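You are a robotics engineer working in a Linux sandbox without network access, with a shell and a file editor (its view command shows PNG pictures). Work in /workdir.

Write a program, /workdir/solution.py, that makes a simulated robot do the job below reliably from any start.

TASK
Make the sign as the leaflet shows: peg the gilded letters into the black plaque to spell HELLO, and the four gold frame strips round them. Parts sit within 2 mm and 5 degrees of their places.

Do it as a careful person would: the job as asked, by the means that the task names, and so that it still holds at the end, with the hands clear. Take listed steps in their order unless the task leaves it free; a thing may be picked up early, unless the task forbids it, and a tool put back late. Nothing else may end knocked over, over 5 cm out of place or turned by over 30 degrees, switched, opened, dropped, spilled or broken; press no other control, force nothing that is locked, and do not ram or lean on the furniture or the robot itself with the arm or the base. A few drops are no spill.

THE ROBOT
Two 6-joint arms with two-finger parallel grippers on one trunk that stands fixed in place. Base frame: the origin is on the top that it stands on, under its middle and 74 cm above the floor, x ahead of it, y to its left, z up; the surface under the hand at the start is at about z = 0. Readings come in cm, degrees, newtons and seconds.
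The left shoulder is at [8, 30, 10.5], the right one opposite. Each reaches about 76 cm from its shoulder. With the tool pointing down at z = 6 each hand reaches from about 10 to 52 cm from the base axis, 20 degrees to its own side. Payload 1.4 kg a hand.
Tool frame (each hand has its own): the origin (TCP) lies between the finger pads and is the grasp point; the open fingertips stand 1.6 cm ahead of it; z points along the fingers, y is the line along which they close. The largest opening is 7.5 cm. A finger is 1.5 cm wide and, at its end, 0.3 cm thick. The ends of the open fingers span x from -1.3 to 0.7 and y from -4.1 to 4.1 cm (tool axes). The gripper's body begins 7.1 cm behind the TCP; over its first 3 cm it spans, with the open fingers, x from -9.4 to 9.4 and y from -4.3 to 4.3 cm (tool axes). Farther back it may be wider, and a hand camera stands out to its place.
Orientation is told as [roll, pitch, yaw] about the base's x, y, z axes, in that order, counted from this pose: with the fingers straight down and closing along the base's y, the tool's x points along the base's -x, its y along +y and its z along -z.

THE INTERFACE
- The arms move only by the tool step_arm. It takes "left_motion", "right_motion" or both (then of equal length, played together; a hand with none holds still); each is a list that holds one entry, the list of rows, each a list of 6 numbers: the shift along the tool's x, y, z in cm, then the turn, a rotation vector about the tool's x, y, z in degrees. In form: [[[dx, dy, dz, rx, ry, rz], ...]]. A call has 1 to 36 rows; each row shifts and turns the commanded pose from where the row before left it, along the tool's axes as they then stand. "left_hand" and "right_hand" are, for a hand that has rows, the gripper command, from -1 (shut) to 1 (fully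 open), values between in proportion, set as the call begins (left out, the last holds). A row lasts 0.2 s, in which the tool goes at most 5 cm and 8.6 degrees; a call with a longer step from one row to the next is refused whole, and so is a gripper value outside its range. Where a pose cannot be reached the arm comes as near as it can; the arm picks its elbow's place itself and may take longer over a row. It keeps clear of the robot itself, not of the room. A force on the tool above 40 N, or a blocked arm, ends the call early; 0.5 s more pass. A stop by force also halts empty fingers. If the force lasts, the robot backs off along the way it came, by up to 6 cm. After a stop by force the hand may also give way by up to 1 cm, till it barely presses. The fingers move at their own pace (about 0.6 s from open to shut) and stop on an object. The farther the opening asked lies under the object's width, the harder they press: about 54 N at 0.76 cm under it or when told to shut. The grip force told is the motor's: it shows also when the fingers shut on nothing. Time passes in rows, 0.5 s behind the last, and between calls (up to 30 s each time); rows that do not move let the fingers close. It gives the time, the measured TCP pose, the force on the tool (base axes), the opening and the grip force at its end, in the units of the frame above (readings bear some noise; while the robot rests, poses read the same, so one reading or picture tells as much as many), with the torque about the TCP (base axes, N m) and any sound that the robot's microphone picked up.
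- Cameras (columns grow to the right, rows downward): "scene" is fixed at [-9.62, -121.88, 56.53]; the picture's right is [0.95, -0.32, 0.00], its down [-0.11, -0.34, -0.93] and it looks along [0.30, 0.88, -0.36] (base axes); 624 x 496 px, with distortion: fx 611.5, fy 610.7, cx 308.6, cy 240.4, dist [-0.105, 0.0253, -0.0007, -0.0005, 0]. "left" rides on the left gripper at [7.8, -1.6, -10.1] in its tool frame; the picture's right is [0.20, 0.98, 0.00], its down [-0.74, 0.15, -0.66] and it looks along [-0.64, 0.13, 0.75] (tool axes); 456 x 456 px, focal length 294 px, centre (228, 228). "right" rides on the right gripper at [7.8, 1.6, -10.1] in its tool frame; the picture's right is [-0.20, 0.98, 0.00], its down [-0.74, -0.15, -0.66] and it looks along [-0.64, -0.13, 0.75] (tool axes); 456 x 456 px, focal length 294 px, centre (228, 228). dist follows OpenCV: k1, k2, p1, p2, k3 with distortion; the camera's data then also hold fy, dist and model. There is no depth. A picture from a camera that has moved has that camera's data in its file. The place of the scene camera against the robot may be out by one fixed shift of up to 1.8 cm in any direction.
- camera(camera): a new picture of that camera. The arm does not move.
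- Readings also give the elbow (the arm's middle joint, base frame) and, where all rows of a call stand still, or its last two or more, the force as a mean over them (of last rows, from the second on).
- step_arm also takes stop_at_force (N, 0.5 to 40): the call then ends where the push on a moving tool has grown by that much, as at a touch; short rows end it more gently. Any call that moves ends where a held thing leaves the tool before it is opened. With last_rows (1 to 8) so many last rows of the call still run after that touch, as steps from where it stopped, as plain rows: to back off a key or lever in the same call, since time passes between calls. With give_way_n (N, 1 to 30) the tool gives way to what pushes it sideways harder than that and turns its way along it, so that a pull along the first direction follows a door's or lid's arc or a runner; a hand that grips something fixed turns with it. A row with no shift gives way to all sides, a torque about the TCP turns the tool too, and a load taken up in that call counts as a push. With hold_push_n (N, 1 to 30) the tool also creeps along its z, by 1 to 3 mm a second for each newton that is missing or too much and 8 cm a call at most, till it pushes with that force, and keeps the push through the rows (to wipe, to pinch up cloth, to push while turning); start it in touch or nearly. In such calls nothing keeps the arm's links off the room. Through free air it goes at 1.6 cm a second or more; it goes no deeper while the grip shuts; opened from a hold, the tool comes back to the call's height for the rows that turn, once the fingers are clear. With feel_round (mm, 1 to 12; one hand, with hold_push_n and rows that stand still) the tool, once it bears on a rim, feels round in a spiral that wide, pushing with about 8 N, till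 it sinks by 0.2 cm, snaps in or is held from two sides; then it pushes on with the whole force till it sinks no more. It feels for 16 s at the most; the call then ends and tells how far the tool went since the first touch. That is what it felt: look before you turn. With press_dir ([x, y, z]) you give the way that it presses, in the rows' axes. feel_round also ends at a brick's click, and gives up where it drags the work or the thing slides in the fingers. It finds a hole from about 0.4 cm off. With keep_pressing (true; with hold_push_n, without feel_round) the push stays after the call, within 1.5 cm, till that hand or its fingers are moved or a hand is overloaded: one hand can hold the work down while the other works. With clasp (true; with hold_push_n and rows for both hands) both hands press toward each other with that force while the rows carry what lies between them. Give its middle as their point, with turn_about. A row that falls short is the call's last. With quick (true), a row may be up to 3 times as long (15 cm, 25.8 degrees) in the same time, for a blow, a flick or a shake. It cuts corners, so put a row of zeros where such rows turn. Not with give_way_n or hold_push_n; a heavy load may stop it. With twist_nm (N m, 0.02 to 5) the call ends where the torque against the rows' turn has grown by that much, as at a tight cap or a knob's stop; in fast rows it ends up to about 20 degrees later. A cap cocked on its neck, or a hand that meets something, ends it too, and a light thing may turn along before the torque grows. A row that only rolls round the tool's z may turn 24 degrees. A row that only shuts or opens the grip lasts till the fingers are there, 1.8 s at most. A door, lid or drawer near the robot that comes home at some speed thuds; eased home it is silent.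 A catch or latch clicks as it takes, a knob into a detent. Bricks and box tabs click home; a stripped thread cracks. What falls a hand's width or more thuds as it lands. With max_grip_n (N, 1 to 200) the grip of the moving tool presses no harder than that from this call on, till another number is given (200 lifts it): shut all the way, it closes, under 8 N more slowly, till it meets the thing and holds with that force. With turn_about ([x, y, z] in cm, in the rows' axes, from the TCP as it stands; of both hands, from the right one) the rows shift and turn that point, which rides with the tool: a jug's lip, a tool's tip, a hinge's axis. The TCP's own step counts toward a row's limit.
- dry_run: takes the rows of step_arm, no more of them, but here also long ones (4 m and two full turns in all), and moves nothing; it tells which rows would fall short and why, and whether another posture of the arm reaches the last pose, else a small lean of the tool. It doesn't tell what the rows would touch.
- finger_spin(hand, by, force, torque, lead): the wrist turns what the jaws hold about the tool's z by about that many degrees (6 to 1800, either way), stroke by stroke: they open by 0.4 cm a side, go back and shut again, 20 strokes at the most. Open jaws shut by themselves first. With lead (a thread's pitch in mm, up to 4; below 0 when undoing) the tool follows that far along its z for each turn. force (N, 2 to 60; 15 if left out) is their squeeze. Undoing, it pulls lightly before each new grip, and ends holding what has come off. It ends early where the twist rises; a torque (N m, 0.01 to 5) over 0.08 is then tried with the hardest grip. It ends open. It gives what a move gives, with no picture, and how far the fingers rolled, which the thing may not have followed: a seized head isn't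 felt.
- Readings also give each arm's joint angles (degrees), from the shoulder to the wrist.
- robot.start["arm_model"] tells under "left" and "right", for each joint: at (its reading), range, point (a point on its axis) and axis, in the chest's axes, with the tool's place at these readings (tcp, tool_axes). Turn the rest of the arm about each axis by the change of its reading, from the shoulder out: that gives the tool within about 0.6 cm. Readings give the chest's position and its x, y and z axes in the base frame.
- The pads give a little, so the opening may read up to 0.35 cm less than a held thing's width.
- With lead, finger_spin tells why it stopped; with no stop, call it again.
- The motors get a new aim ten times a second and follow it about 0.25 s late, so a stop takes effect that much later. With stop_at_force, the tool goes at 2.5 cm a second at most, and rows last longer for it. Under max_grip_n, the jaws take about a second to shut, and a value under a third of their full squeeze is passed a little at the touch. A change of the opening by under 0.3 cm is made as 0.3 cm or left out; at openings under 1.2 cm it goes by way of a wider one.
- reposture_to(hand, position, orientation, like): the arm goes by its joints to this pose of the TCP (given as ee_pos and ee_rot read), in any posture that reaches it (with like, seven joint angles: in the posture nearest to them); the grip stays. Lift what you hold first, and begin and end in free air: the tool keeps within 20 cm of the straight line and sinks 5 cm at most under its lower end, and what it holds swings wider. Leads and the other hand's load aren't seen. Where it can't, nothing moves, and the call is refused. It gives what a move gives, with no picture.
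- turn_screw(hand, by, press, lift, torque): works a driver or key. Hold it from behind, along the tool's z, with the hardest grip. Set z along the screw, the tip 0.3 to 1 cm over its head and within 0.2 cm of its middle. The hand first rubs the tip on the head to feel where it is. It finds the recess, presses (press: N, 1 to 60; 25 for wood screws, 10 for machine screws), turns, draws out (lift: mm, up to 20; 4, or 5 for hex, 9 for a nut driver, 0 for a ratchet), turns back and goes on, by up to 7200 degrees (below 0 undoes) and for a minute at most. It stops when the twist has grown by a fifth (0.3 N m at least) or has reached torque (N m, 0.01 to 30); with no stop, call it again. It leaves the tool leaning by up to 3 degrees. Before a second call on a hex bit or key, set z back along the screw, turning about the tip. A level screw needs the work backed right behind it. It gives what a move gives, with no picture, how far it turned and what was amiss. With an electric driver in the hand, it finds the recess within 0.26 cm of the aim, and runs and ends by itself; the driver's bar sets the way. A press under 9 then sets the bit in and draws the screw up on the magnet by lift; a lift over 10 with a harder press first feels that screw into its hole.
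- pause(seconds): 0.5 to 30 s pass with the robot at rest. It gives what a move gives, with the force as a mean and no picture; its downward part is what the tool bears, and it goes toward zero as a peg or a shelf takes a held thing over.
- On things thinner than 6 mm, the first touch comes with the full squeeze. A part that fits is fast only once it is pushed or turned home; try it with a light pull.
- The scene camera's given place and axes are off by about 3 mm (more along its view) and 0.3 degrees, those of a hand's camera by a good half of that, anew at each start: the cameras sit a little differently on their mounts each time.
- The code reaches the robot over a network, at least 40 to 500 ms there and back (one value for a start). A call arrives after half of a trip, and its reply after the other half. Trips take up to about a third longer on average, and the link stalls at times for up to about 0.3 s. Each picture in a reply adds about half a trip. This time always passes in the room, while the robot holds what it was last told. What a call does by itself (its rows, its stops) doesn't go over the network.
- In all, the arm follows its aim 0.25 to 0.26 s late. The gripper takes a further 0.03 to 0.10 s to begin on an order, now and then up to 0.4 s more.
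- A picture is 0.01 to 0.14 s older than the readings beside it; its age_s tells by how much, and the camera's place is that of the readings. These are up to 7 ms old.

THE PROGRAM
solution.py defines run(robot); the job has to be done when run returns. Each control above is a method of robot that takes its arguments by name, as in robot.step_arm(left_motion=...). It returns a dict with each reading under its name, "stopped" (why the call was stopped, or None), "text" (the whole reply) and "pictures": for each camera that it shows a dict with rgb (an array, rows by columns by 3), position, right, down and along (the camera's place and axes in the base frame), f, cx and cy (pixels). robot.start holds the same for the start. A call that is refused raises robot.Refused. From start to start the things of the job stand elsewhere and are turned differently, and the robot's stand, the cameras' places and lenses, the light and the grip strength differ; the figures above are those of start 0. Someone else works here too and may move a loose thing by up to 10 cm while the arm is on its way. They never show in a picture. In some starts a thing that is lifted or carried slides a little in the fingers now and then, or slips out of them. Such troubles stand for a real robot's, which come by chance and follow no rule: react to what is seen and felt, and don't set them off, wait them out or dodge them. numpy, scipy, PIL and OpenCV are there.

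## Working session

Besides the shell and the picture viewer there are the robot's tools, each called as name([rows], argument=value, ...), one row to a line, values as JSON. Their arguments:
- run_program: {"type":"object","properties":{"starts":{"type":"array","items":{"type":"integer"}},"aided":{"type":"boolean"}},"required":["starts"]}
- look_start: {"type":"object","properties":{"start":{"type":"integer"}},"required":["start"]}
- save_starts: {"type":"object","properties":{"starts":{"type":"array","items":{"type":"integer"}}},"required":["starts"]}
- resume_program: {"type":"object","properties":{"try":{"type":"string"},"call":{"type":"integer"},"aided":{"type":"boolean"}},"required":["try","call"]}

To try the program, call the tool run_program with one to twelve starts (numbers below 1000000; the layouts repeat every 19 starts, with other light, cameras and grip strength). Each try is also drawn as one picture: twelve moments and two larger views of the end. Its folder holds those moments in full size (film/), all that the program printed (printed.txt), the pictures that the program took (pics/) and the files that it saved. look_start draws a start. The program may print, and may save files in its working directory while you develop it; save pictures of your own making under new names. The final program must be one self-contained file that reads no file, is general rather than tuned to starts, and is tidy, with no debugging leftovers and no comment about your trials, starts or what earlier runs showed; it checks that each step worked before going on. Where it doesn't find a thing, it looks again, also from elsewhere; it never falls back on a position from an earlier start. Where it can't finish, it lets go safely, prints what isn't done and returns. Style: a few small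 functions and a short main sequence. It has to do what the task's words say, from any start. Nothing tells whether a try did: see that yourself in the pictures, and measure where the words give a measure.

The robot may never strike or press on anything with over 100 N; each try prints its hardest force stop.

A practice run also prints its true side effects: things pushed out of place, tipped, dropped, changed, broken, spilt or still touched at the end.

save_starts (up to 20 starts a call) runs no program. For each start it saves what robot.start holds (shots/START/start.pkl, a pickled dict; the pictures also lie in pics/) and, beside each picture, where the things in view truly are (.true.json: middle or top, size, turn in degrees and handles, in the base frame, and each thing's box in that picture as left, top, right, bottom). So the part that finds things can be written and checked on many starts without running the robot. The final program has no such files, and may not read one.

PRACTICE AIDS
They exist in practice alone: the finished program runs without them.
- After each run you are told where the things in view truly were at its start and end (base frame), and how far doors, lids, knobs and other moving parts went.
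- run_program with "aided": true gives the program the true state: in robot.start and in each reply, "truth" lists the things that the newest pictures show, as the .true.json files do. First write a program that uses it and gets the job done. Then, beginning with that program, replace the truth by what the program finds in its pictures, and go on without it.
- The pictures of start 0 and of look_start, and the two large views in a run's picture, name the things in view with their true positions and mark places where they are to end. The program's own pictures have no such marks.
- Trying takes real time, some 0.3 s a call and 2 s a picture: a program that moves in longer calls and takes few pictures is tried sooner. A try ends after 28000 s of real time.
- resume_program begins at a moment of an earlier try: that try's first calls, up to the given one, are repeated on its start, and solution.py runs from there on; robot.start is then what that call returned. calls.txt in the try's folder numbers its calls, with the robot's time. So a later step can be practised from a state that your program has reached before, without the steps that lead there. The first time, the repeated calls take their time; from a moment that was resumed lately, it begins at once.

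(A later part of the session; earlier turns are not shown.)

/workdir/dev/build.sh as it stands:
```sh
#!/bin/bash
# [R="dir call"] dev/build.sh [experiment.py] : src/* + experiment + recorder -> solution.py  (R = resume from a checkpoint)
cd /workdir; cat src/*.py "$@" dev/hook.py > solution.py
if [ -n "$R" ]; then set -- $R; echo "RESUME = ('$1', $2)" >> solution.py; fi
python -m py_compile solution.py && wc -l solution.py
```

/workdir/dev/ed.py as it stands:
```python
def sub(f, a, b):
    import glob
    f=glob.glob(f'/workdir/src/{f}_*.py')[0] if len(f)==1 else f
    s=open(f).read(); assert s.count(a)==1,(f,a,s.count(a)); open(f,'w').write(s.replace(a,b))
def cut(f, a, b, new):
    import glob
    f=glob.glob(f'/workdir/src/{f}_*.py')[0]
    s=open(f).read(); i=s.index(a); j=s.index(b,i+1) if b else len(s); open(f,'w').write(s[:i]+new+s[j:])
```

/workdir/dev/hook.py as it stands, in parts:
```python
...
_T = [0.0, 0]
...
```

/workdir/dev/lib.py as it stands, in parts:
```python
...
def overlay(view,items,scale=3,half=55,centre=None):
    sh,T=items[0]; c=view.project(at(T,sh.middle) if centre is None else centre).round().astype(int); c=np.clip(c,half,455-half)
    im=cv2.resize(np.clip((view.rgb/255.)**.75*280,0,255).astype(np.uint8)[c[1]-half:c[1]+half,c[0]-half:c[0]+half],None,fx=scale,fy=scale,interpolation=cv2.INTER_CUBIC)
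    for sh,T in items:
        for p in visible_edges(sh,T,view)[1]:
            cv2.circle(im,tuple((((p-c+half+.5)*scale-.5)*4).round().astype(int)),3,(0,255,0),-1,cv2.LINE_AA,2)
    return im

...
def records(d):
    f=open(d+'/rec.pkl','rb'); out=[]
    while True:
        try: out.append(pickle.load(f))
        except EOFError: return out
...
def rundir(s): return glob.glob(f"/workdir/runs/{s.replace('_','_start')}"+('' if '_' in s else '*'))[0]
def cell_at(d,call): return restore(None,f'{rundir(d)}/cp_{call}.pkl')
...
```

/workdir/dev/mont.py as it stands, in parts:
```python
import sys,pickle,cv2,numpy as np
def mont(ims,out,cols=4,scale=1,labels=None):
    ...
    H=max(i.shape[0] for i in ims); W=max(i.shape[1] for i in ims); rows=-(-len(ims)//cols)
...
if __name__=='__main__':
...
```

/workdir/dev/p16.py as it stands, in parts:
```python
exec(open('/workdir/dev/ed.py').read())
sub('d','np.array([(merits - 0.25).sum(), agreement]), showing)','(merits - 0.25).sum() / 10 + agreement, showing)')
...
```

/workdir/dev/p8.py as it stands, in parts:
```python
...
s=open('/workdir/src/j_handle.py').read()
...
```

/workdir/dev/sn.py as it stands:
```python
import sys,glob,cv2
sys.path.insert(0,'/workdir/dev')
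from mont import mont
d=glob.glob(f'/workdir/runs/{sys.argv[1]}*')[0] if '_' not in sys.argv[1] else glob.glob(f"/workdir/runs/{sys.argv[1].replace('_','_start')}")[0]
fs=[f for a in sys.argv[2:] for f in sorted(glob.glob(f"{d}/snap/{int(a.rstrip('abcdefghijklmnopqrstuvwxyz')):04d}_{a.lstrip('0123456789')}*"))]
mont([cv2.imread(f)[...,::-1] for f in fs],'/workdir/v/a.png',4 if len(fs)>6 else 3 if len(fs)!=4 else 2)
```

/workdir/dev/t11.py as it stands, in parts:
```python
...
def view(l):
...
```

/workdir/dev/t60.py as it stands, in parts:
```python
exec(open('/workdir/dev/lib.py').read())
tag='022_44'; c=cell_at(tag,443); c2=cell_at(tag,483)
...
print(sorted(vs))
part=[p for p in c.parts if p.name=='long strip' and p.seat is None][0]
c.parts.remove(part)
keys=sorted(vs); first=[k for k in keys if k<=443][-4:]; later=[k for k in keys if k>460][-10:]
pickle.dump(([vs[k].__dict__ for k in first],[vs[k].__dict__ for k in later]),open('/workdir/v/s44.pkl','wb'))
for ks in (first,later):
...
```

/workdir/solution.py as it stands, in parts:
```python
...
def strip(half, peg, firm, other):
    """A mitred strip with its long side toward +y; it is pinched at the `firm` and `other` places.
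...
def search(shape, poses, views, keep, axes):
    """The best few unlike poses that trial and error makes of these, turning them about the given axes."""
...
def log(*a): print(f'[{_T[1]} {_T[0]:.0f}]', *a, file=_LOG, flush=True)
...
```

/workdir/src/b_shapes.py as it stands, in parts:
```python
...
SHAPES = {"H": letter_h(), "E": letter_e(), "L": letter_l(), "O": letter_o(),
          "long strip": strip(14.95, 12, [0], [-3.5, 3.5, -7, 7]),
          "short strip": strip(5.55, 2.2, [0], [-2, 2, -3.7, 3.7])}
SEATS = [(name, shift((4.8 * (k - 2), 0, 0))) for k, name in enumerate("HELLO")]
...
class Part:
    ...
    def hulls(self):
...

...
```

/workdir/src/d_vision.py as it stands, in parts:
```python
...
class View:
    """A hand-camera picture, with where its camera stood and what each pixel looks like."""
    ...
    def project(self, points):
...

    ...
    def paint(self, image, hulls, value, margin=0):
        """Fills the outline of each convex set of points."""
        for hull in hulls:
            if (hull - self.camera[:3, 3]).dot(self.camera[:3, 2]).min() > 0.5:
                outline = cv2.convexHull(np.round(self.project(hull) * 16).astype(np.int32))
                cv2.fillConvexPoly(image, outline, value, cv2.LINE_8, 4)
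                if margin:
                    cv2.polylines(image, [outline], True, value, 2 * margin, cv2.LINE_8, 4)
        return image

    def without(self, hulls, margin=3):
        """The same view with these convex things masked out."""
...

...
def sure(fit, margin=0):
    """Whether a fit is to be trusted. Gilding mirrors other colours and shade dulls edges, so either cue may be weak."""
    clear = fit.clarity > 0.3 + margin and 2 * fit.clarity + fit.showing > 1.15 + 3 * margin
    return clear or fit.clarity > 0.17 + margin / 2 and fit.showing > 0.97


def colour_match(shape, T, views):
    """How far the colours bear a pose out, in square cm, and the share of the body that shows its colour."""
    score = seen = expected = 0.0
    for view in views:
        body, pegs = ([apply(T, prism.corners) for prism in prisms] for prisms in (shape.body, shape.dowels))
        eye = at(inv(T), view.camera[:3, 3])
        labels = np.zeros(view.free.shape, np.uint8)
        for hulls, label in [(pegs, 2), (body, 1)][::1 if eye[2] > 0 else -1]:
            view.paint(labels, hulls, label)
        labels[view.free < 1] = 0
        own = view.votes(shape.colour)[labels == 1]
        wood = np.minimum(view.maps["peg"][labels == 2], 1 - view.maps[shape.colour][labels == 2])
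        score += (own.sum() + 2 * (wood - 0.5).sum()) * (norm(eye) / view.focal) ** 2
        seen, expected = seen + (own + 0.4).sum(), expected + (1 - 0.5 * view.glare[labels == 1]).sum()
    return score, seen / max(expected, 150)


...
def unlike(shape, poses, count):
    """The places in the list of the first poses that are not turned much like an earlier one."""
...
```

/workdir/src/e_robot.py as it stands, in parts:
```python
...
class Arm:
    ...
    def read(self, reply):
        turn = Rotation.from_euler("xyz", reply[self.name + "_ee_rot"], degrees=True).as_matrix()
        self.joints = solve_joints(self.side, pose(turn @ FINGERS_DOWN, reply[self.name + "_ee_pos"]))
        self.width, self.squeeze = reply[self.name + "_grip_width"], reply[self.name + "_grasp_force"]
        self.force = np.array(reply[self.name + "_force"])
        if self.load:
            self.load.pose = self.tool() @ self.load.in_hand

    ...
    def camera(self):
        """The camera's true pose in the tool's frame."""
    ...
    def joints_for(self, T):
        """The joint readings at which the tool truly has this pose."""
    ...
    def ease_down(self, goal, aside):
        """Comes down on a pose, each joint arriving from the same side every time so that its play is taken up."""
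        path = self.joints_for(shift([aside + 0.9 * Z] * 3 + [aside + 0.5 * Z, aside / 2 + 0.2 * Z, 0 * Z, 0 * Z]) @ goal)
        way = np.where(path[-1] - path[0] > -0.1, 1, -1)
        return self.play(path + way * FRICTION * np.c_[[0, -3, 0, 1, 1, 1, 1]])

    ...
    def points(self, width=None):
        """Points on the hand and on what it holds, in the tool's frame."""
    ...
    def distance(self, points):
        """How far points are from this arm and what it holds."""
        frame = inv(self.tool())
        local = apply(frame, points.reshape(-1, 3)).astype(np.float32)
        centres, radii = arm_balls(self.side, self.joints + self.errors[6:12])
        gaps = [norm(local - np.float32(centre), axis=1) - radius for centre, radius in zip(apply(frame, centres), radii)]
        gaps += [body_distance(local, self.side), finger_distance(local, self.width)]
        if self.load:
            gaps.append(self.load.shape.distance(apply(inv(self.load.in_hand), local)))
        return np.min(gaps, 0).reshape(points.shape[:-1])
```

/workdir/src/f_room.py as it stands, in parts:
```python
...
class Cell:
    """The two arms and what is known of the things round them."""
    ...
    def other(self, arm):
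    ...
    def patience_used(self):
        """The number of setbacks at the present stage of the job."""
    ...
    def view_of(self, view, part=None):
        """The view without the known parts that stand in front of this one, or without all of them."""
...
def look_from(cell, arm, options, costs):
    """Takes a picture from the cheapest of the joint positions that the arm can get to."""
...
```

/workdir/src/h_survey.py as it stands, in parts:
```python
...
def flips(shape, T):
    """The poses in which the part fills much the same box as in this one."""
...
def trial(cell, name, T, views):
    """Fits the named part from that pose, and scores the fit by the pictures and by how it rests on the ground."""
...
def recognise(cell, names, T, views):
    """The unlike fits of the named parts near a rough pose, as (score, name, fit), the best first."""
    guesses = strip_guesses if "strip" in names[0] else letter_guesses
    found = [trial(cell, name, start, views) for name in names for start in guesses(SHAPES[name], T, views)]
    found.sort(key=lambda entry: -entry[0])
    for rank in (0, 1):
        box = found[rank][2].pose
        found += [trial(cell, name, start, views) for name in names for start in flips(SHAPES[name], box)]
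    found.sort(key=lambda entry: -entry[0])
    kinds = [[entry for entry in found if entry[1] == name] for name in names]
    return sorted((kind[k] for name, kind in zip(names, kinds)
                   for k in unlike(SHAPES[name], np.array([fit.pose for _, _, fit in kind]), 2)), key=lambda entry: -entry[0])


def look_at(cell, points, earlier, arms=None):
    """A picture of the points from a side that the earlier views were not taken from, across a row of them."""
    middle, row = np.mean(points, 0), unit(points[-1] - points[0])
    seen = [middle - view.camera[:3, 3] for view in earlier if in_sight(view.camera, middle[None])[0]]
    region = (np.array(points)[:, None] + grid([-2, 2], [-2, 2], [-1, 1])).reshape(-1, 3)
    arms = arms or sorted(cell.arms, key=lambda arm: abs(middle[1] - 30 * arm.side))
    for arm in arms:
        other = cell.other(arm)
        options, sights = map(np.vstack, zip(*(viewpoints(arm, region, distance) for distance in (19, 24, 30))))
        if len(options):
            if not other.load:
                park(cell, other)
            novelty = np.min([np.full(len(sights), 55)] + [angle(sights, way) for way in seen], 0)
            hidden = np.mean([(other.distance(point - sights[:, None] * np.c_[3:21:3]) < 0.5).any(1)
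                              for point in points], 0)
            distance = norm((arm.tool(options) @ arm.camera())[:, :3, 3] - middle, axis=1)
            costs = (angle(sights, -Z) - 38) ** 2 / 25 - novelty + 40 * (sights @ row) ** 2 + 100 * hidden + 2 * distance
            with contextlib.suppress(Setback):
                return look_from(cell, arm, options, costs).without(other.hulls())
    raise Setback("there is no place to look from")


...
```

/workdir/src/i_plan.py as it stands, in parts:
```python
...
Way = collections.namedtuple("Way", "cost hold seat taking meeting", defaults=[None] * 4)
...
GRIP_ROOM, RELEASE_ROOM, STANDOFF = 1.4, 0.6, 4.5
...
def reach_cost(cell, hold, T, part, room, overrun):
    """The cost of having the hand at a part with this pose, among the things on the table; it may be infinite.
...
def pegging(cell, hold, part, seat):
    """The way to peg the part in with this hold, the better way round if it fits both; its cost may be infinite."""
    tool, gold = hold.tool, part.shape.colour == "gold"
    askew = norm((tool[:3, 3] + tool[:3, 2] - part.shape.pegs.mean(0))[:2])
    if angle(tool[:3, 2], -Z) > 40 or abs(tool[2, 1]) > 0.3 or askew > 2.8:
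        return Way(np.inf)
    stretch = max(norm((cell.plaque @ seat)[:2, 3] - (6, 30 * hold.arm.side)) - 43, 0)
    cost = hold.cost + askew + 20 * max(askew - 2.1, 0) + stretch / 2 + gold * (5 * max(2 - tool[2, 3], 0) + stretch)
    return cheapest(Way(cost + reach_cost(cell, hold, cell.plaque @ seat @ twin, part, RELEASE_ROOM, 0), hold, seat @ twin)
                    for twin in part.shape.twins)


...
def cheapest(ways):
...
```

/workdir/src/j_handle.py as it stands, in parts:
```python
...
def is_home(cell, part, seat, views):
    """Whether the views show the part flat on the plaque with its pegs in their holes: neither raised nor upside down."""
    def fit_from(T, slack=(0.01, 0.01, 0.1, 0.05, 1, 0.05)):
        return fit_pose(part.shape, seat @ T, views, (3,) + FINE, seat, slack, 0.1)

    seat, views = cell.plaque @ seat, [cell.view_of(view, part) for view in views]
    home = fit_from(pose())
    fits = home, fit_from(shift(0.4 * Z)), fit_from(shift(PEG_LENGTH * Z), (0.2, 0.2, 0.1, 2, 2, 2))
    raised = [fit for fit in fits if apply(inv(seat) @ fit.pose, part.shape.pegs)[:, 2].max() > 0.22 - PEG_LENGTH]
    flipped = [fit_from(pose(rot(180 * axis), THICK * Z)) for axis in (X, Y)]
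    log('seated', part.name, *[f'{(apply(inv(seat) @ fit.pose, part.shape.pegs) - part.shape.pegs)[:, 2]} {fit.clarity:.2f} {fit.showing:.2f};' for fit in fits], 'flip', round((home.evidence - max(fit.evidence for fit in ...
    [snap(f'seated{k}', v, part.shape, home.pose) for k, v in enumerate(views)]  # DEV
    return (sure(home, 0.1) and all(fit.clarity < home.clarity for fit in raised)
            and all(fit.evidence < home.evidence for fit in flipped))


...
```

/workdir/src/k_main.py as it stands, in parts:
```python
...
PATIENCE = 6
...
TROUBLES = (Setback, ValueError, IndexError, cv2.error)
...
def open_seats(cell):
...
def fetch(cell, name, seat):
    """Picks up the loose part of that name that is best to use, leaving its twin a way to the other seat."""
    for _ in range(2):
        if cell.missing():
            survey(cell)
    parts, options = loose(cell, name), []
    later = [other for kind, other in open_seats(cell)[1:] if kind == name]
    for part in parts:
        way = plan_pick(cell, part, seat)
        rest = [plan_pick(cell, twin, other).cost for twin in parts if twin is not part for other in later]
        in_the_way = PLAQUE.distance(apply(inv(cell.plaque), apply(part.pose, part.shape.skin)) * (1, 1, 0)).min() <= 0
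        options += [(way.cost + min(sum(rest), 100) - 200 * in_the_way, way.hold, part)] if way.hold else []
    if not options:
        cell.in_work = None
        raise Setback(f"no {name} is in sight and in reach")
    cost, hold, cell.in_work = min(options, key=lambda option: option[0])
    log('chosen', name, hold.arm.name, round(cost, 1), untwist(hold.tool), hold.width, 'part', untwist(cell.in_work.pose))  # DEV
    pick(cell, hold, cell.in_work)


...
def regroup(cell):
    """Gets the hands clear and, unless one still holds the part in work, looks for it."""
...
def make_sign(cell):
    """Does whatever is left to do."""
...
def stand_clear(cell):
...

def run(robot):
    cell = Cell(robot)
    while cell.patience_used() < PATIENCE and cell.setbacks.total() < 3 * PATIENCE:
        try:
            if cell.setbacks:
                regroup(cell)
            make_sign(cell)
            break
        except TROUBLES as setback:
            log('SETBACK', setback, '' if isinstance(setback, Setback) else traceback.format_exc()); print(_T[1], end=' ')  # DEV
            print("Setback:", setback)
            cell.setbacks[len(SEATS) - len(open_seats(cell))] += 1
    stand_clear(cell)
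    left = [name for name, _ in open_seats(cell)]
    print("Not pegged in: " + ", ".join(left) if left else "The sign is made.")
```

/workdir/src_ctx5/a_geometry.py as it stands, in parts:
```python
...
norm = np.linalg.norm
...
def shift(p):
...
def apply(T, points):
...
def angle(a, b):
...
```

```bash
cd /workdir; cat > dev/t61.py <<'E'
exec(open('/workdir/dev/lib.py').read())
tag='022_44'; c=cell_at(tag,443)
first,later=pickle.load(open('/workdir/v/s44.pkl','rb'))
def mk(d):
    v=View.__new__(View); v.__dict__.update(d); return v
part=[p for p in c.parts if p.name=='long strip' and p.seat is None][0]
c.parts.remove(part)
views=[c.view_of(mk(d)) for d in first]
F=[trial(c,'long strip',T,views)[2] for T in flips(part.shape,part.pose)[[0,6,2]]]
rows=[]
for k,v in enumerate(views):
    ends=apply(F[0].pose,[(-12.5,0,.7),(12.5,0,.7)]); px=v.project(ends); e=ends[np.argmin(norm(px-(228,150),axis=1))]
    row=[overlay(v,[(part.shape,f.pose)],3,45,e) for f in F]
    for m in ('peg','gold'):
        w=copy.copy(v); w.rgb=np.repeat((v.maps[m]*255).astype(np.uint8)[...,None],3,2); row.append(overlay(w,[(part.shape,F[1].pose)],3,45,e))
    rows.append(np.hstack(row))
cv2.imwrite('/workdir/v/a.png',np.vstack(rows)[...,::-1])
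E
python dev/t61.py
```

```text
(no output)
```

View /workdir/v/a.png

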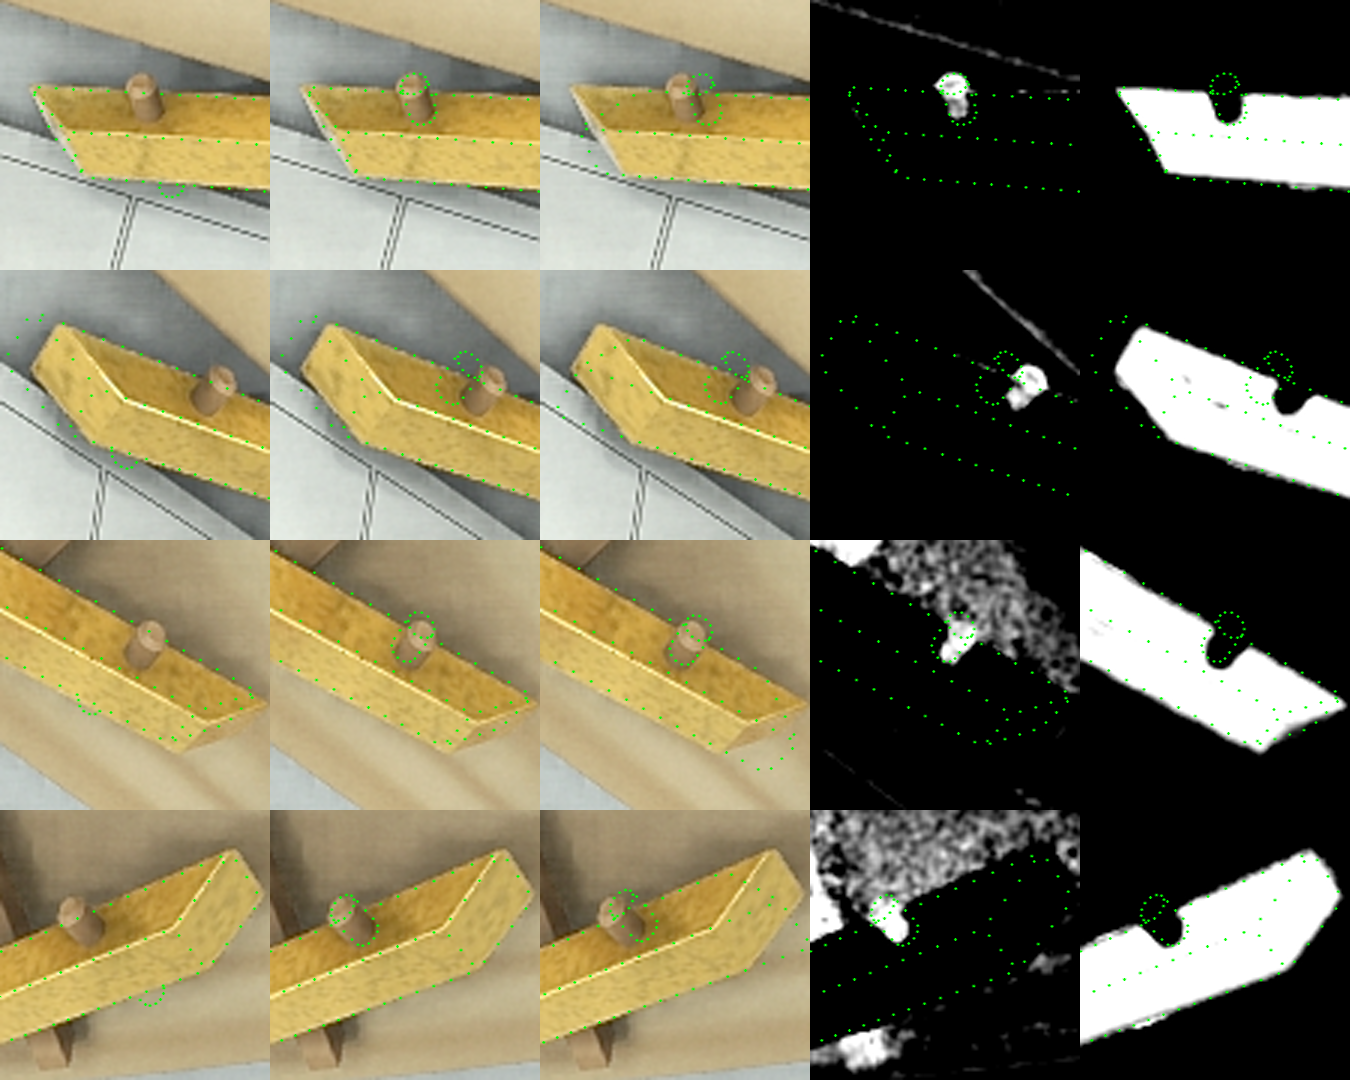

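```bash
cd /workdir; cp -r src src_ctx7; cat > dev/p17.py <<'E'
exec(open('/workdir/dev/ed.py').read())
sub('d','(norm(eye) / view.focal) ** 2','(norm(eye - shape.middle) / view.focal) ** 2')
sub('d','''        """Fills the outline of each convex set of points."""
        for hull in hulls:
            if (hull - self.camera[:3, 3]).dot(self.camera[:3, 2]).min() > 0.5:
''','''        """Fills the outline of each convex set of points, as far as it lies ahead of the camera."""
        for hull in hulls:
            depths = (hull - self.camera[:3, 3]) @ self.camera[:3, 2] - 1
            ahead, behind = depths > 0, depths <= 0
            shares = depths[ahead, None] / (depths[ahead, None] - depths[behind])
            cuts = hull[ahead, None] + shares[..., None] * (hull[behind] - hull[ahead, None])
            hull = np.vstack([hull[ahead], cuts.reshape(-1, 3)])
            if len(hull):
''')
E
python dev/p17.py; python dev/t60.py; ls v/insp_*
```

```text
[429, 431, 433, 435, 437, 439, 441, 443, 449, 451, 459, 461, 463, 465, 467, 469, 471, 473, 475, 477, 479, 481, 483]
122.2 123.5 0.69 0.84 [88.9  0.8] z [-0.93 -0.3   0.19] y [-0.21  0.01 -0.98] [ 46.54 -15.82   1.66] gd -0.38
101.9 122.3 0.69 0.84 [88.7  0.8] z [ 0.07 -0.07  1.  ] y [-0.95 -0.31  0.05] [ 46.33 -15.45   1.79] gd -0.76
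107.1 117.0 0.61 0.85 [85.9  0.8] z [ 0.93  0.31 -0.19] y [ 0.21 -0.02  0.98] [ 46.55 -15.51   1.52] gd -0.48
96.3 110.5 0.58 0.84 [82.   0.8] z [-0.08  0.07 -0.99] y [ 0.95  0.31 -0.06] [ 46.48 -15.73   1.65] gd -0.55
116.5 120.1 0.68 0.83 [86.8  0.8] z [-0.93 -0.31  0.19] y [ 0.21 -0.02  0.98] [ 46.43 -15.41   1.66] gd -0.36
105.5 113.8 0.61 0.84 [83.   0.8] z [-0.08  0.07 -0.99] y [-0.95 -0.31  0.06] [ 46.39 -15.55   1.73] gd -0.45
123.6 123.6 0.66 0.85 [88.3  0.8] z [ 0.93  0.3  -0.2 ] y [-0.21  0.01 -0.98] [ 46.48 -15.75   1.72] gd -0.25
100.7 119.1 0.66 0.84 [87.   0.8] z [ 0.07 -0.06  1.  ] y [ 0.95  0.3  -0.05] [ 46.42 -15.76   1.76] gd -0.72

273.2 273.2 0.71 0.85 [200.1   0.8] z [-0.93 -0.3   0.19] y [-0.2   0.01 -0.98] [ 46.23 -15.67   2.03] gd -0.12
253.1 253.1 0.62 0.86 [200.4   0.9] z [ 0.08 -0.05  1.  ] y [-0.95 -0.29  0.06] [ 46.21 -15.77   2.11] gd -0.23
269.7 269.7 0.68 0.85 [198.    0.8] z [ 0.93  0.3  -0.19] y [ 0.21 -0.01  0.98] [ 46.24 -15.73   2.06] gd -0.11
233.2 233.2 0.54 0.86 [184.3   0.8] z [-0.09  0.04 -0.99] y [ 0.95  0.29 -0.08] [ 46.21 -15.7    2.09] gd -0.13
265.0 265.0 0.69 0.84 [196.1   0.8] z [-0.93 -0.3   0.19] y [ 0.2  -0.01  0.98] [ 46.29 -15.84   2.01] gd -0.13
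239.4 239.4 0.55 0.86 [187.4   0.8] z [-0.1   0.04 -0.99] y [-0.95 -0.3   0.09] [ 46.26 -15.77   2.06] gd -0.13
278.3 278.3 0.69 0.86 [202.4   0.9] z [ 0.93  0.3  -0.2 ] y [-0.21  0.01 -0.98] [ 46.22 -15.76   2.1 ] gd -0.06
248.9 248.9 0.6 0.86 [197.5   0.8] z [ 0.08 -0.05  1.  ] y [ 0.95  0.29 -0.06] [ 46.21 -15.74   2.09] gd -0.24

v/insp_021_10.pkl
v/insp_021_11.pkl
v/insp_021_14.pkl
v/insp_021_17.pkl
v/insp_021_20.pkl
v/insp_021_25.pkl
v/insp_021_26.pkl
v/insp_021_31.pkl
v/insp_021_32.pkl
v/insp_021_35.pkl
v/insp_021_37.pkl
v/insp_021_8.pkl
```

```bash
cd /workdir; (OMP_NUM_THREADS=1 python dev/t57.py 021_8 021_10 021_11 021_14 021_17 021_20 > v/r1.txt 2>&1 &) ; (OMP_NUM_THREADS=1 python dev/t57.py 021_25 021_26 021_31 021_32 021_35 021_37 > v/r2.txt 2>&1 &); grep -B8 -A6 "SETBACK" runs/022_start21/log.txt | cut -c1-200; echo; grep -B9 -A5 "SETBACK" runs/022_start34/log.txt | cut -c1-200
```

```text
[139 302] inspect L [  17.74   19.5     0.88  -20.57  -14.06 -172.22] 43 [('E', 24), ('O', 19)] 0.67 0.94
[145 318] inspect L [  52.1    26.13    1.31 -178.67  -20.      0.04] 43 [('E', 29), ('H', 24)] 0.62 0.95
[155 345] inspect long strip [ 45.01  -3.55   1.65  -0.19   0.53 -87.31] 109 [('lo', 100)] 0.81 0.87
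[165 370] inspect long strip [40.24 -3.71  1.63  0.25 -0.68 92.83] 128 [('lo', 120)] 0.82 0.91
[172 389] inspect short strip [ 40.03 -27.75   1.42  68.67  69.67  69.93] 58 [('sh', 50)] 0.72 0.87
[178 401] inspect short strip [ 39.96 -37.85   1.69  -0.16   0.19 -22.7 ] 45 [('sh', 36)] 0.69 0.78
[178 401] chosen H right 4.8 [  0.     0.35   2.   119.27 119.27 -15.7 ] 3.6 part [ 25.2  -34.94   1.94   0.25   0.61  22.84]
[183 409] sight [-0.11 -0.03 -0.01  0.16 -0.01 -0.71] 0.16 0.24
[186 413] SETBACK the H is not where it was 
[201 440] inspect H [ 28.11 -35.85   1.92   0.14   0.29  22.32] 65 [('H', 46), ('E', 43)] 0.72 0.98
[201 440] == checkpoint H
[201 440] chosen H right 5.7 [  0.     0.28   1.74 119.27 119.27 -15.7 ] 3.6 part [ 28.11 -35.85   1.92   0.14   0.29  22.32]
[206 450] sight [ 0.05 -0.05  0.01 -0.35 -0.07 -0.33] 0.73 0.96
[208 452] sight [-0.07  0.   -0.05 -0.25 -0.15  0.02] 0.74 0.95
[210 456] gripped 3.6 3.49 58.8 [ 0.04 -0.03 -0.02  0.09  0.03 -0.15] [0.7 0.4 4.3]
--
[464 891]   sign [-0.06 -0.22 -0.09 -0.09 -0.21 -0.31] 0.7 18
[466 894]   sign [ 0.13  0.02  0.06 -0.1   0.09  0.03] 0.7 18
[466 894] seated long strip [-0.02 -0.05] 0.90 0.87; [-0.01 -0.05] 0.90 0.87; [0.15 0.03] 0.78 0.88; flip 2.9
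[466 894] == checkpoint short strip
[466 894] chosen short strip right 44.8 [-3.7   1.35  0.7  90.   -0.   -0.  ] 1.4 part [ 40.03 -27.75   1.42  68.67  69.67  69.93]
[472 914] sight [-0.06 -0.02 -0.01 -0.    0.18  0.47] 0.77 0.89
[474 916] sight [-0.   -0.19 -0.   -0.07  0.03 -0.53] 0.75 0.89
[475 918]   stopped: stopped in row 5 (right hand): the force on the tool changed by as much as was asked; the commanded pose now lies on the row's line, as far along as the tool got
[478 922] SETBACK the fingers met something 
[493 948] inspect short strip [ 40.02 -27.78   1.44  69.28  70.38  69.39] 52 [('sh', 45)] 0.68 0.86
[499 960] inspect short strip [ 39.9  -37.73   1.76  -0.34   0.52 -22.72] 50 [('sh', 39)] 0.68 0.81
[499 960] == checkpoint short strip
[499 960] chosen short strip right 49.4 [ 3.7   1.35  0.7  90.   -0.   -0.  ] 1.4 part [ 40.02 -27.78   1.44  69.28  70.38  69.39]
[504 976] sight [-0.01 -0.24 -0.01  0.03  0.19 -0.14] 0.75 0.86
[506 978] sight [-0.03 -0.   -0.01  0.01  0.03  0.03] 0.65 0.84

[422 840] seated long strip [-0.06 -0.05] 0.84 0.88; [-0.04 -0.04] 0.84 0.88; [0.02 0.29] 0.50 0.88; flip 3.0
[422 840] == checkpoint short strip
[422 840] chosen short strip right 25.6 [  -4.24    0.94    0.7   -29.58  110.4  -110.4 ] 1.4 part [ 49.38 -24.41   1.55  92.4   33.79  10.48]
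[428 856] sight [ 0.04  0.05 -0.    0.02 -0.14  0.46] 0.59 0.44
[430 858] sight [ 0.01  0.06 -0.   -0.05 -0.08 -0.02] 0.63 0.29
[432 861] gripped 1.4 1.3 55.0 [ 0.05 -0.04  0.04  0.35  0.06 -0.13] [-6.6 -1.   1.3]
[435 864]   in hand [-0.04 -0.01 -0.    0.   -0.01  0.41] 0.37 0.13
[438 872]   stopped: stopped in row 7 (right hand): the force on the tool changed by as much as was asked; the commanded pose now lies on the row's line, as far along as the tool got
[438 872]   laid [16.2   0.3   0.78 73.74 61.73 61.64] [-1.9 -2.5 -0.4]
[441 876] SETBACK it is not clear how the short strip sits in the fingers 
[459 910] inspect short strip [16.21  0.26  0.53 73.6  59.17 60.74] 38 [('sh', 32)] 0.51 0.73
[459 910] == checkpoint short strip
[459 910] chosen short strip right 29.8 [  -3.7     1.35    0.7    -0.   -127.28  127.28] 1.4 part [16.21  0.26  0.53 73.6  59.17 60.74]
[465 930] sight [0.03 0.06 0.01 0.06 0.1  0.13] 0.65 0.81
[467 932] sight [ 0.01 -0.03  0.01  0.06  0.09 -0.12] 0.67 0.81
```

```bash
cd /workdir; python dev/sn.py 022_34 428 430 435; cp v/a.png v/b.png; python dev/sn.py 022_21 472 474 506; python - <<'E'
import cv2,numpy as np
a,b=cv2.imread('/workdir/v/a.png'),cv2.imread('/workdir/v/b.png')
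cv2.imwrite('/workdir/v/a.png',np.vstack([b[:400,:1200],a[:400,:1200]]))
E
python - <<'E'
exec(open('/workdir/dev/lib.py').read())
R=records(rundir('022_21')); k=0
for name,kw,r in R[1:]:
    if 'refused' in r: continue
    k+=1
    if 471<=k<=478 or 503<=k<=508: print(k,name,{a:b for a,b in kw.items() if 'motion' not in a},r.get('right_ee_pos'),r.get('right_force'),r.get('right_joint angles'))
E
```

```text
471 step_arm {} [40.35, -32.52, 7.18] [1.6, -0.6, 1.4] [-11.5, 20.0, 0.0, 93.3, 69.2, 90.0, 80.7]
472 camera {'camera': 'right'} None None None
473 step_arm {} [40.51, -32.72, 5.08] [-2.8, 1.2, 0.4] [-11.7, 21.2, 0.0, 96.5, 64.6, 90.0, 80.5]
474 camera {'camera': 'right'} None None None
475 step_arm {'stop_at_force': 18} [40.28, -32.51, 3.55] [-1.3, 0.1, 3.8] [-11.9, 22.1, 0.0, 99.0, 61.8, 89.0, 80.5]
476 step_arm {'right_hand': -0.2533333333333334} [40.28, -32.51, 3.56] [-1.6, -0.9, 2.3] [-11.9, 22.1, 0.0, 99.0, 61.8, 89.0, 80.5]
477 step_arm {} [40.21, -32.42, 7.89] [0.0, 0.5, -1.5] [-11.7, 20.0, 0.0, 91.8, 71.3, 89.1, 80.5]
478 step_arm {} [40.48, -32.58, 8.5] [2.0, -0.3, 0.2] [-12.0, 20.0, 0.0, 90.4, 72.2, 89.0, 80.5]
503 step_arm {} [40.71, -25.46, 7.2] [-0.3, 1.0, 0.4] [0.0, 19.9, 0.0, 93.4, 69.9, 89.6, 92.6]
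504 camera {'camera': 'right'} None None None
505 step_arm {} [40.74, -25.61, 5.0] [-0.4, 0.7, 1.8] [-0.2, 21.2, 0.0, 96.6, 65.7, 89.7, 92.4]
506 camera {'camera': 'right'} None None None
507 step_arm {'stop_at_force': 18} [40.66, -25.64, 2.72] [-0.7, 0.5, 1.5] [-0.2, 22.5, 0.0, 100.3, 60.7, 89.7, 92.3]
508 step_arm {'right_hand': -1.0} [40.66, -25.57, 2.71] [0.1, -0.1, 3.7] [0.0, 22.5, 0.0, 100.3, 60.7, 89.8, 92.4]
```

View /workdir/v/a.png

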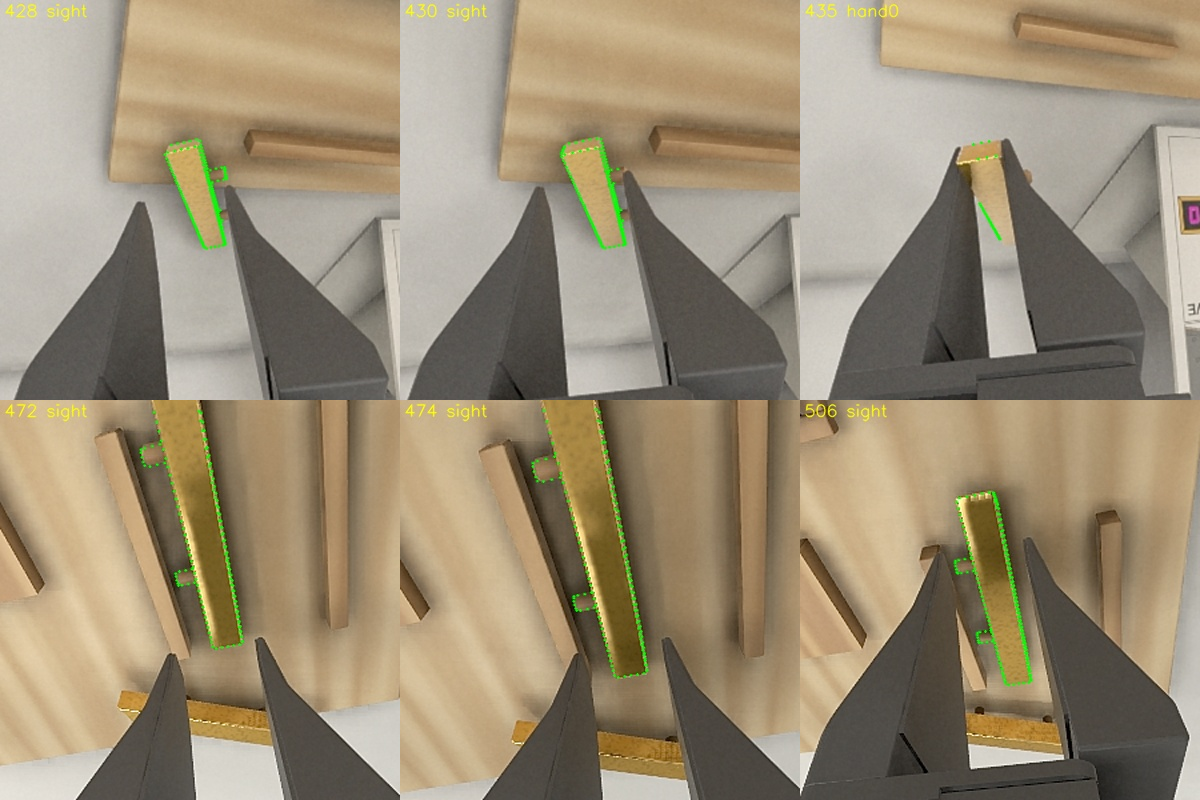

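```bash
cd /workdir; cat > dev/final.sh <<'E'
#!/bin/bash
# dev/final.sh [out] : src/* without the '# DEV' lines -> solution.py
cd /workdir; python - "${1:-solution.py}" <<'P'
import glob,sys,re
parts=[''.join(l for l in open(f) if not l.rstrip().endswith('# DEV')).strip('\n') for f in sorted(glob.glob('src/*.py'))]
open(sys.argv[1],'w').write('\n\n\n'.join(parts)+'\n')
P
python -m py_compile "${1:-solution.py}" && python dev/lint.py "${1:-solution.py}"
E
chmod +x dev/final.sh; cat > dev/lint.py <<'E'
import ast,sys,builtins,symtable,re
f=sys.argv[1]; s=open(f).read(); t=ast.parse(s); L=s.split('\n'); print(len(L),'lines')
for i,l in enumerate(L,1):
    if len(l)>120: print('long',i,len(l),l.strip()[:60])
    if l!=l.rstrip(): print('trailing',i)
    if re.search(r'\b(log|snap|checkpoint|open)\(|_T\[|DEV|traceback',l) and 'np.log' not in l and 'log(red' not in l: print('dev',i,l)
top=symtable.symtable(s,f,'exec'); defined={x.get_name() for x in top.get_symbols() if x.is_assigned() or x.is_imported() or x.is_namespace()}
loads={n.id for n in ast.walk(t) if isinstance(n,ast.Name) and isinstance(n.ctx,ast.Load)}
print('unused globals',sorted(defined-loads))
def walk(tb):
    for x in tb.get_symbols():
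        if x.is_global() and x.get_name() not in defined and not hasattr(builtins,x.get_name()): print('undefined',tb.get_name(),x.get_name())
    for c in tb.get_children(): walk(c)
walk(top)
attrs={n.attr for n in ast.walk(t) if isinstance(n,ast.Attribute) and isinstance(n.ctx,ast.Load)}
for n in ast.walk(t):
    if isinstance(n,ast.FunctionDef):
        ld={m.id for m in ast.walk(n) if isinstance(m,ast.Name) and isinstance(m.ctx,ast.Load)}
        st={m.id for m in ast.walk(n) if isinstance(m,ast.Name) and isinstance(m.ctx,ast.Store)}|{a.arg for a in n.args.args}
        if st-ld-{'_','self'}: print('unused local',n.name,st-ld-{'_','self'})
        if n.end_lineno-n.lineno>30: print('big',n.name,n.end_lineno-n.lineno)
    if isinstance(n,ast.ClassDef):
        for m in n.body:
            if isinstance(m,ast.FunctionDef) and m.name not in attrs and m.name[0]!='_': print('unused method',n.name,m.name)
print('unused attrs',{n.attr for n in ast.walk(t) if isinstance(n,ast.Attribute) and isinstance(n.ctx,ast.Store)}-attrs)
E
dev/final.sh v/final.py; cat v/r1.txt v/r2.txt
```

```text
1830 lines
long 586 121 """Whether a fit is to be trusted. Gilding mirrors other col
long 753 122 path = self.joints_for(shift([aside + 0.9 * Z] * 3 + [aside 
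long 791 122 gaps = [norm(local - np.float32(centre), axis=1) - radius fo
long 1236 126 for k in unlike(SHAPES[name], np.array([fit.pose for _, _, f
long 1255 121 costs = (angle(sights, -Z) - 38) ** 2 / 25 - novelty + 40 * 
long 1357 123 return cheapest(Way(cost + reach_cost(cell, hold, cell.plaqu
long 1690 122 """Whether the views show the part flat on the plaque with i
unused globals ['run']
unused local fetch {'cost'}
unused attrs {'squeeze', 'force'}
```

```bash
cd /workdir; sleep 200; cat > dev/p18.py <<'E'
exec(open('/workdir/dev/ed.py').read())
sub('d','"""Whether a fit is to be trusted. Gilding mirrors other colours and shade dulls edges, so either cue may be weak."""',
 '"""Whether to trust a fit. Gilding mirrors other colours and shade dulls edges, so either cue may be weak."""')
sub('e','''        path = self.joints_for(shift([aside + 0.9 * Z] * 3 + [aside + 0.5 * Z, aside / 2 + 0.2 * Z, 0 * Z, 0 * Z]) @ goal)
''','''        offsets = [aside + 0.9 * Z] * 3 + [aside + 0.5 * Z, aside / 2 + 0.2 * Z, 0 * Z, 0 * Z]
        path = self.joints_for(shift(offsets) @ goal)
''')
sub('e','''        gaps = [norm(local - np.float32(centre), axis=1) - radius for centre, radius in zip(apply(frame, centres), radii)]
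''','''        gaps = [norm(local - ball, axis=1) - radius for ball, radius in zip(np.float32(apply(frame, centres)), radii)]
''')
sub('e','''        self.width, self.squeeze = reply[self.name + "_grip_width"], reply[self.name + "_grasp_force"]
        self.force = np.array(reply[self.name + "_force"])
''','''        self.width = reply[self.name + "_grip_width"]
        self.force, self.squeeze = np.array(reply[self.name + "_force"]), reply[self.name + "_grasp_force"]  # DEV
''')
sub('h','''    kinds = [[entry for entry in found if entry[1] == name] for name in names]
    return sorted((kind[k] for name, kind in zip(names, kinds)
                   for k in unlike(SHAPES[name], np.array([fit.pose for _, _, fit in kind]), 2)), key=lambda entry: -entry[0])
''','''    kinds = [[entry for entry in found if entry[1] == name] for name in names]
    best = [kind[k] for name, kind in zip(names, kinds)
            for k in unlike(SHAPES[name], np.array([fit.pose for _, _, fit in kind]), 2)]
    return sorted(best, key=lambda entry: -entry[0])
''')
sub('h','''            costs = (angle(sights, -Z) - 38) ** 2 / 25 - novelty + 40 * (sights @ row) ** 2 + 100 * hidden + 2 * distance
            with contextlib.suppress(Setback):
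                return look_from(cell, arm, options, costs).without(other.hulls())
''','''            askew = (angle(sights, -Z) - 38) ** 2 / 25 + 40 * (sights @ row) ** 2
            with contextlib.suppress(Setback):
                view = look_from(cell, arm, options, askew - novelty + 100 * hidden + 2 * distance)
                return view.without(other.hulls())
''')
sub('i','''    return cheapest(Way(cost + reach_cost(cell, hold, cell.plaque @ seat @ twin, part, RELEASE_ROOM, 0), hold, seat @ twin)
                    for twin in part.shape.twins)
''','''    return cheapest(Way(cost + reach_cost(cell, hold, cell.plaque @ T, part, RELEASE_ROOM, 0), hold, T)
                    for T in seat @ np.array(part.shape.twins))
''')
sub('j','"""Whether the views show the part flat on the plaque with its pegs in their holes: neither raised nor upside down."""',
 '"""Whether the views show the part flat on the plaque, pegs in their holes: neither raised nor upside down."""')
sub('k','''    cost, hold, cell.in_work = min(options, key=lambda option: option[0])
    log('chosen', name, hold.arm.name, round(cost, 1), untwist''','''    _, hold, cell.in_work = min(options, key=lambda option: option[0])
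    log('chosen', name, hold.arm.name, round(_, 1), untwist''')
cut('k','def run(robot):',None,'''def run(robot):
    cell, finished = Cell(robot), False
    while not finished and cell.patience_used() < PATIENCE and cell.setbacks.total() < 3 * PATIENCE:
        try:
            if cell.setbacks:
                regroup(cell)
            make_sign(cell)
            finished = True
        except TROUBLES as setback:
            log('SETBACK', setback, '' if isinstance(setback, Setback) else traceback.format_exc()); print(_T[1], end=' ')  # DEV
            print("Setback:", setback)
            cell.setbacks[len(SEATS) - len(open_seats(cell))] += 1
    stand_clear(cell)
    left = [f"pegging in the {name}" for name, _ in open_seats(cell)] + ["the last check of the sign"]
    print("The sign is made." if finished else "Not done: " + ", ".join(left))
''')
E
python dev/p18.py && dev/final.sh v/final.py; cat v/r1.txt v/r2.txt
```

```text
1832 lines
unused globals ['run']
unused attrs set()
021_8 192 H 58 -> H 57 True [  25.8  -34.3    2.9  122.7    9.9 -122.8] [('H', 49), ('E', 49)] 0.48 0.95 4
021_8 11 min lead 0.9 2.8 s each
021_10 11 min lead 1.2 2.8 s each
021_11 112 L 31 -> E 58 False [  13.4   20.4    1.4   14.5 -179.2   -0.3] [('H', 41), ('E', 41)] 0.59 0.92 3
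021_11 237 L 28 -> E 53 False [  13.5   20.4    1.5   14.3 -178.4   -1. ] [('O', 35), ('E', 35)] 0.65 0.82 3
021_11 332 L 28 -> E 54 False [  13.4   20.4    1.4   14.4 -179.    -1.4] [('H', 37), ('E', 37)] 0.64 0.88 3
021_11 417 L 39 -> E 75 False [ 13.4  20.4   1.5 -14.4 178.8   1.4] [('H', 55), ('O', 52)] 0.59 0.88 4
021_11 32 min lead 0.9 2.6 s each
021_14 161 short strip 28 -> short strip 24 True [ 47.9 -24.6   1.   16.8  -6.1 123.6] [('sh', 23)] 0.47 0.72 3
021_14 10 min lead 0.2 2.5 s each
021_17 10 min lead 1.3 2.6 s each
021_20 10 min lead 1.4 2.7 s each
021_25 233 L 37 -> E 77 False [ 17.4  -2.2   0.9   6.  -15.5 -26.1] [('E', 67), ('H', 55)] 0.68 0.92 4
021_25 307 long strip 113 -> long strip 107 True [ 39.2 -16.4   2.1  -0.5   0.7 -85.5] [('lo', 104)] 0.73 0.86 4
021_25 315 long strip 116 -> long strip 111 True [ 44.9 -14.9   2.1   0.3  -0.1 -90.5] [('lo', 106)] 0.71 0.85 4
021_25 327 short strip 24 -> short strip 35 False [ 16.8 -37.9   1.4 163.4  75.4   0.8] [('sh', 26)] 0.65 0.6 3
021_25 19 min lead 0.9 2.8 s each
021_26 134 E 44 -> E 52 False [  50.1   31.7    2.  -116.6  -19.2 -117.1] [('E', 43), ('H', 41)] 0.63 0.92 3
021_26 10 min lead 1.2 2.8 s each
021_31 10 min lead 1.1 3.0 s each
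021_32 9 min lead 1.3 2.8 s each
021_35 432 long strip 87 -> long strip 79 True [  20.2  -43.8    0.8    0.3    0.1 -160.3] [('lo', 76)] 0.6 0.7 4
021_35 12 min lead 0.8 2.6 s each
021_37 18 min lead 1.0 2.8 s each
```

```bash
cd /workdir; dev/build.sh
```

```text
1916 solution.py
```

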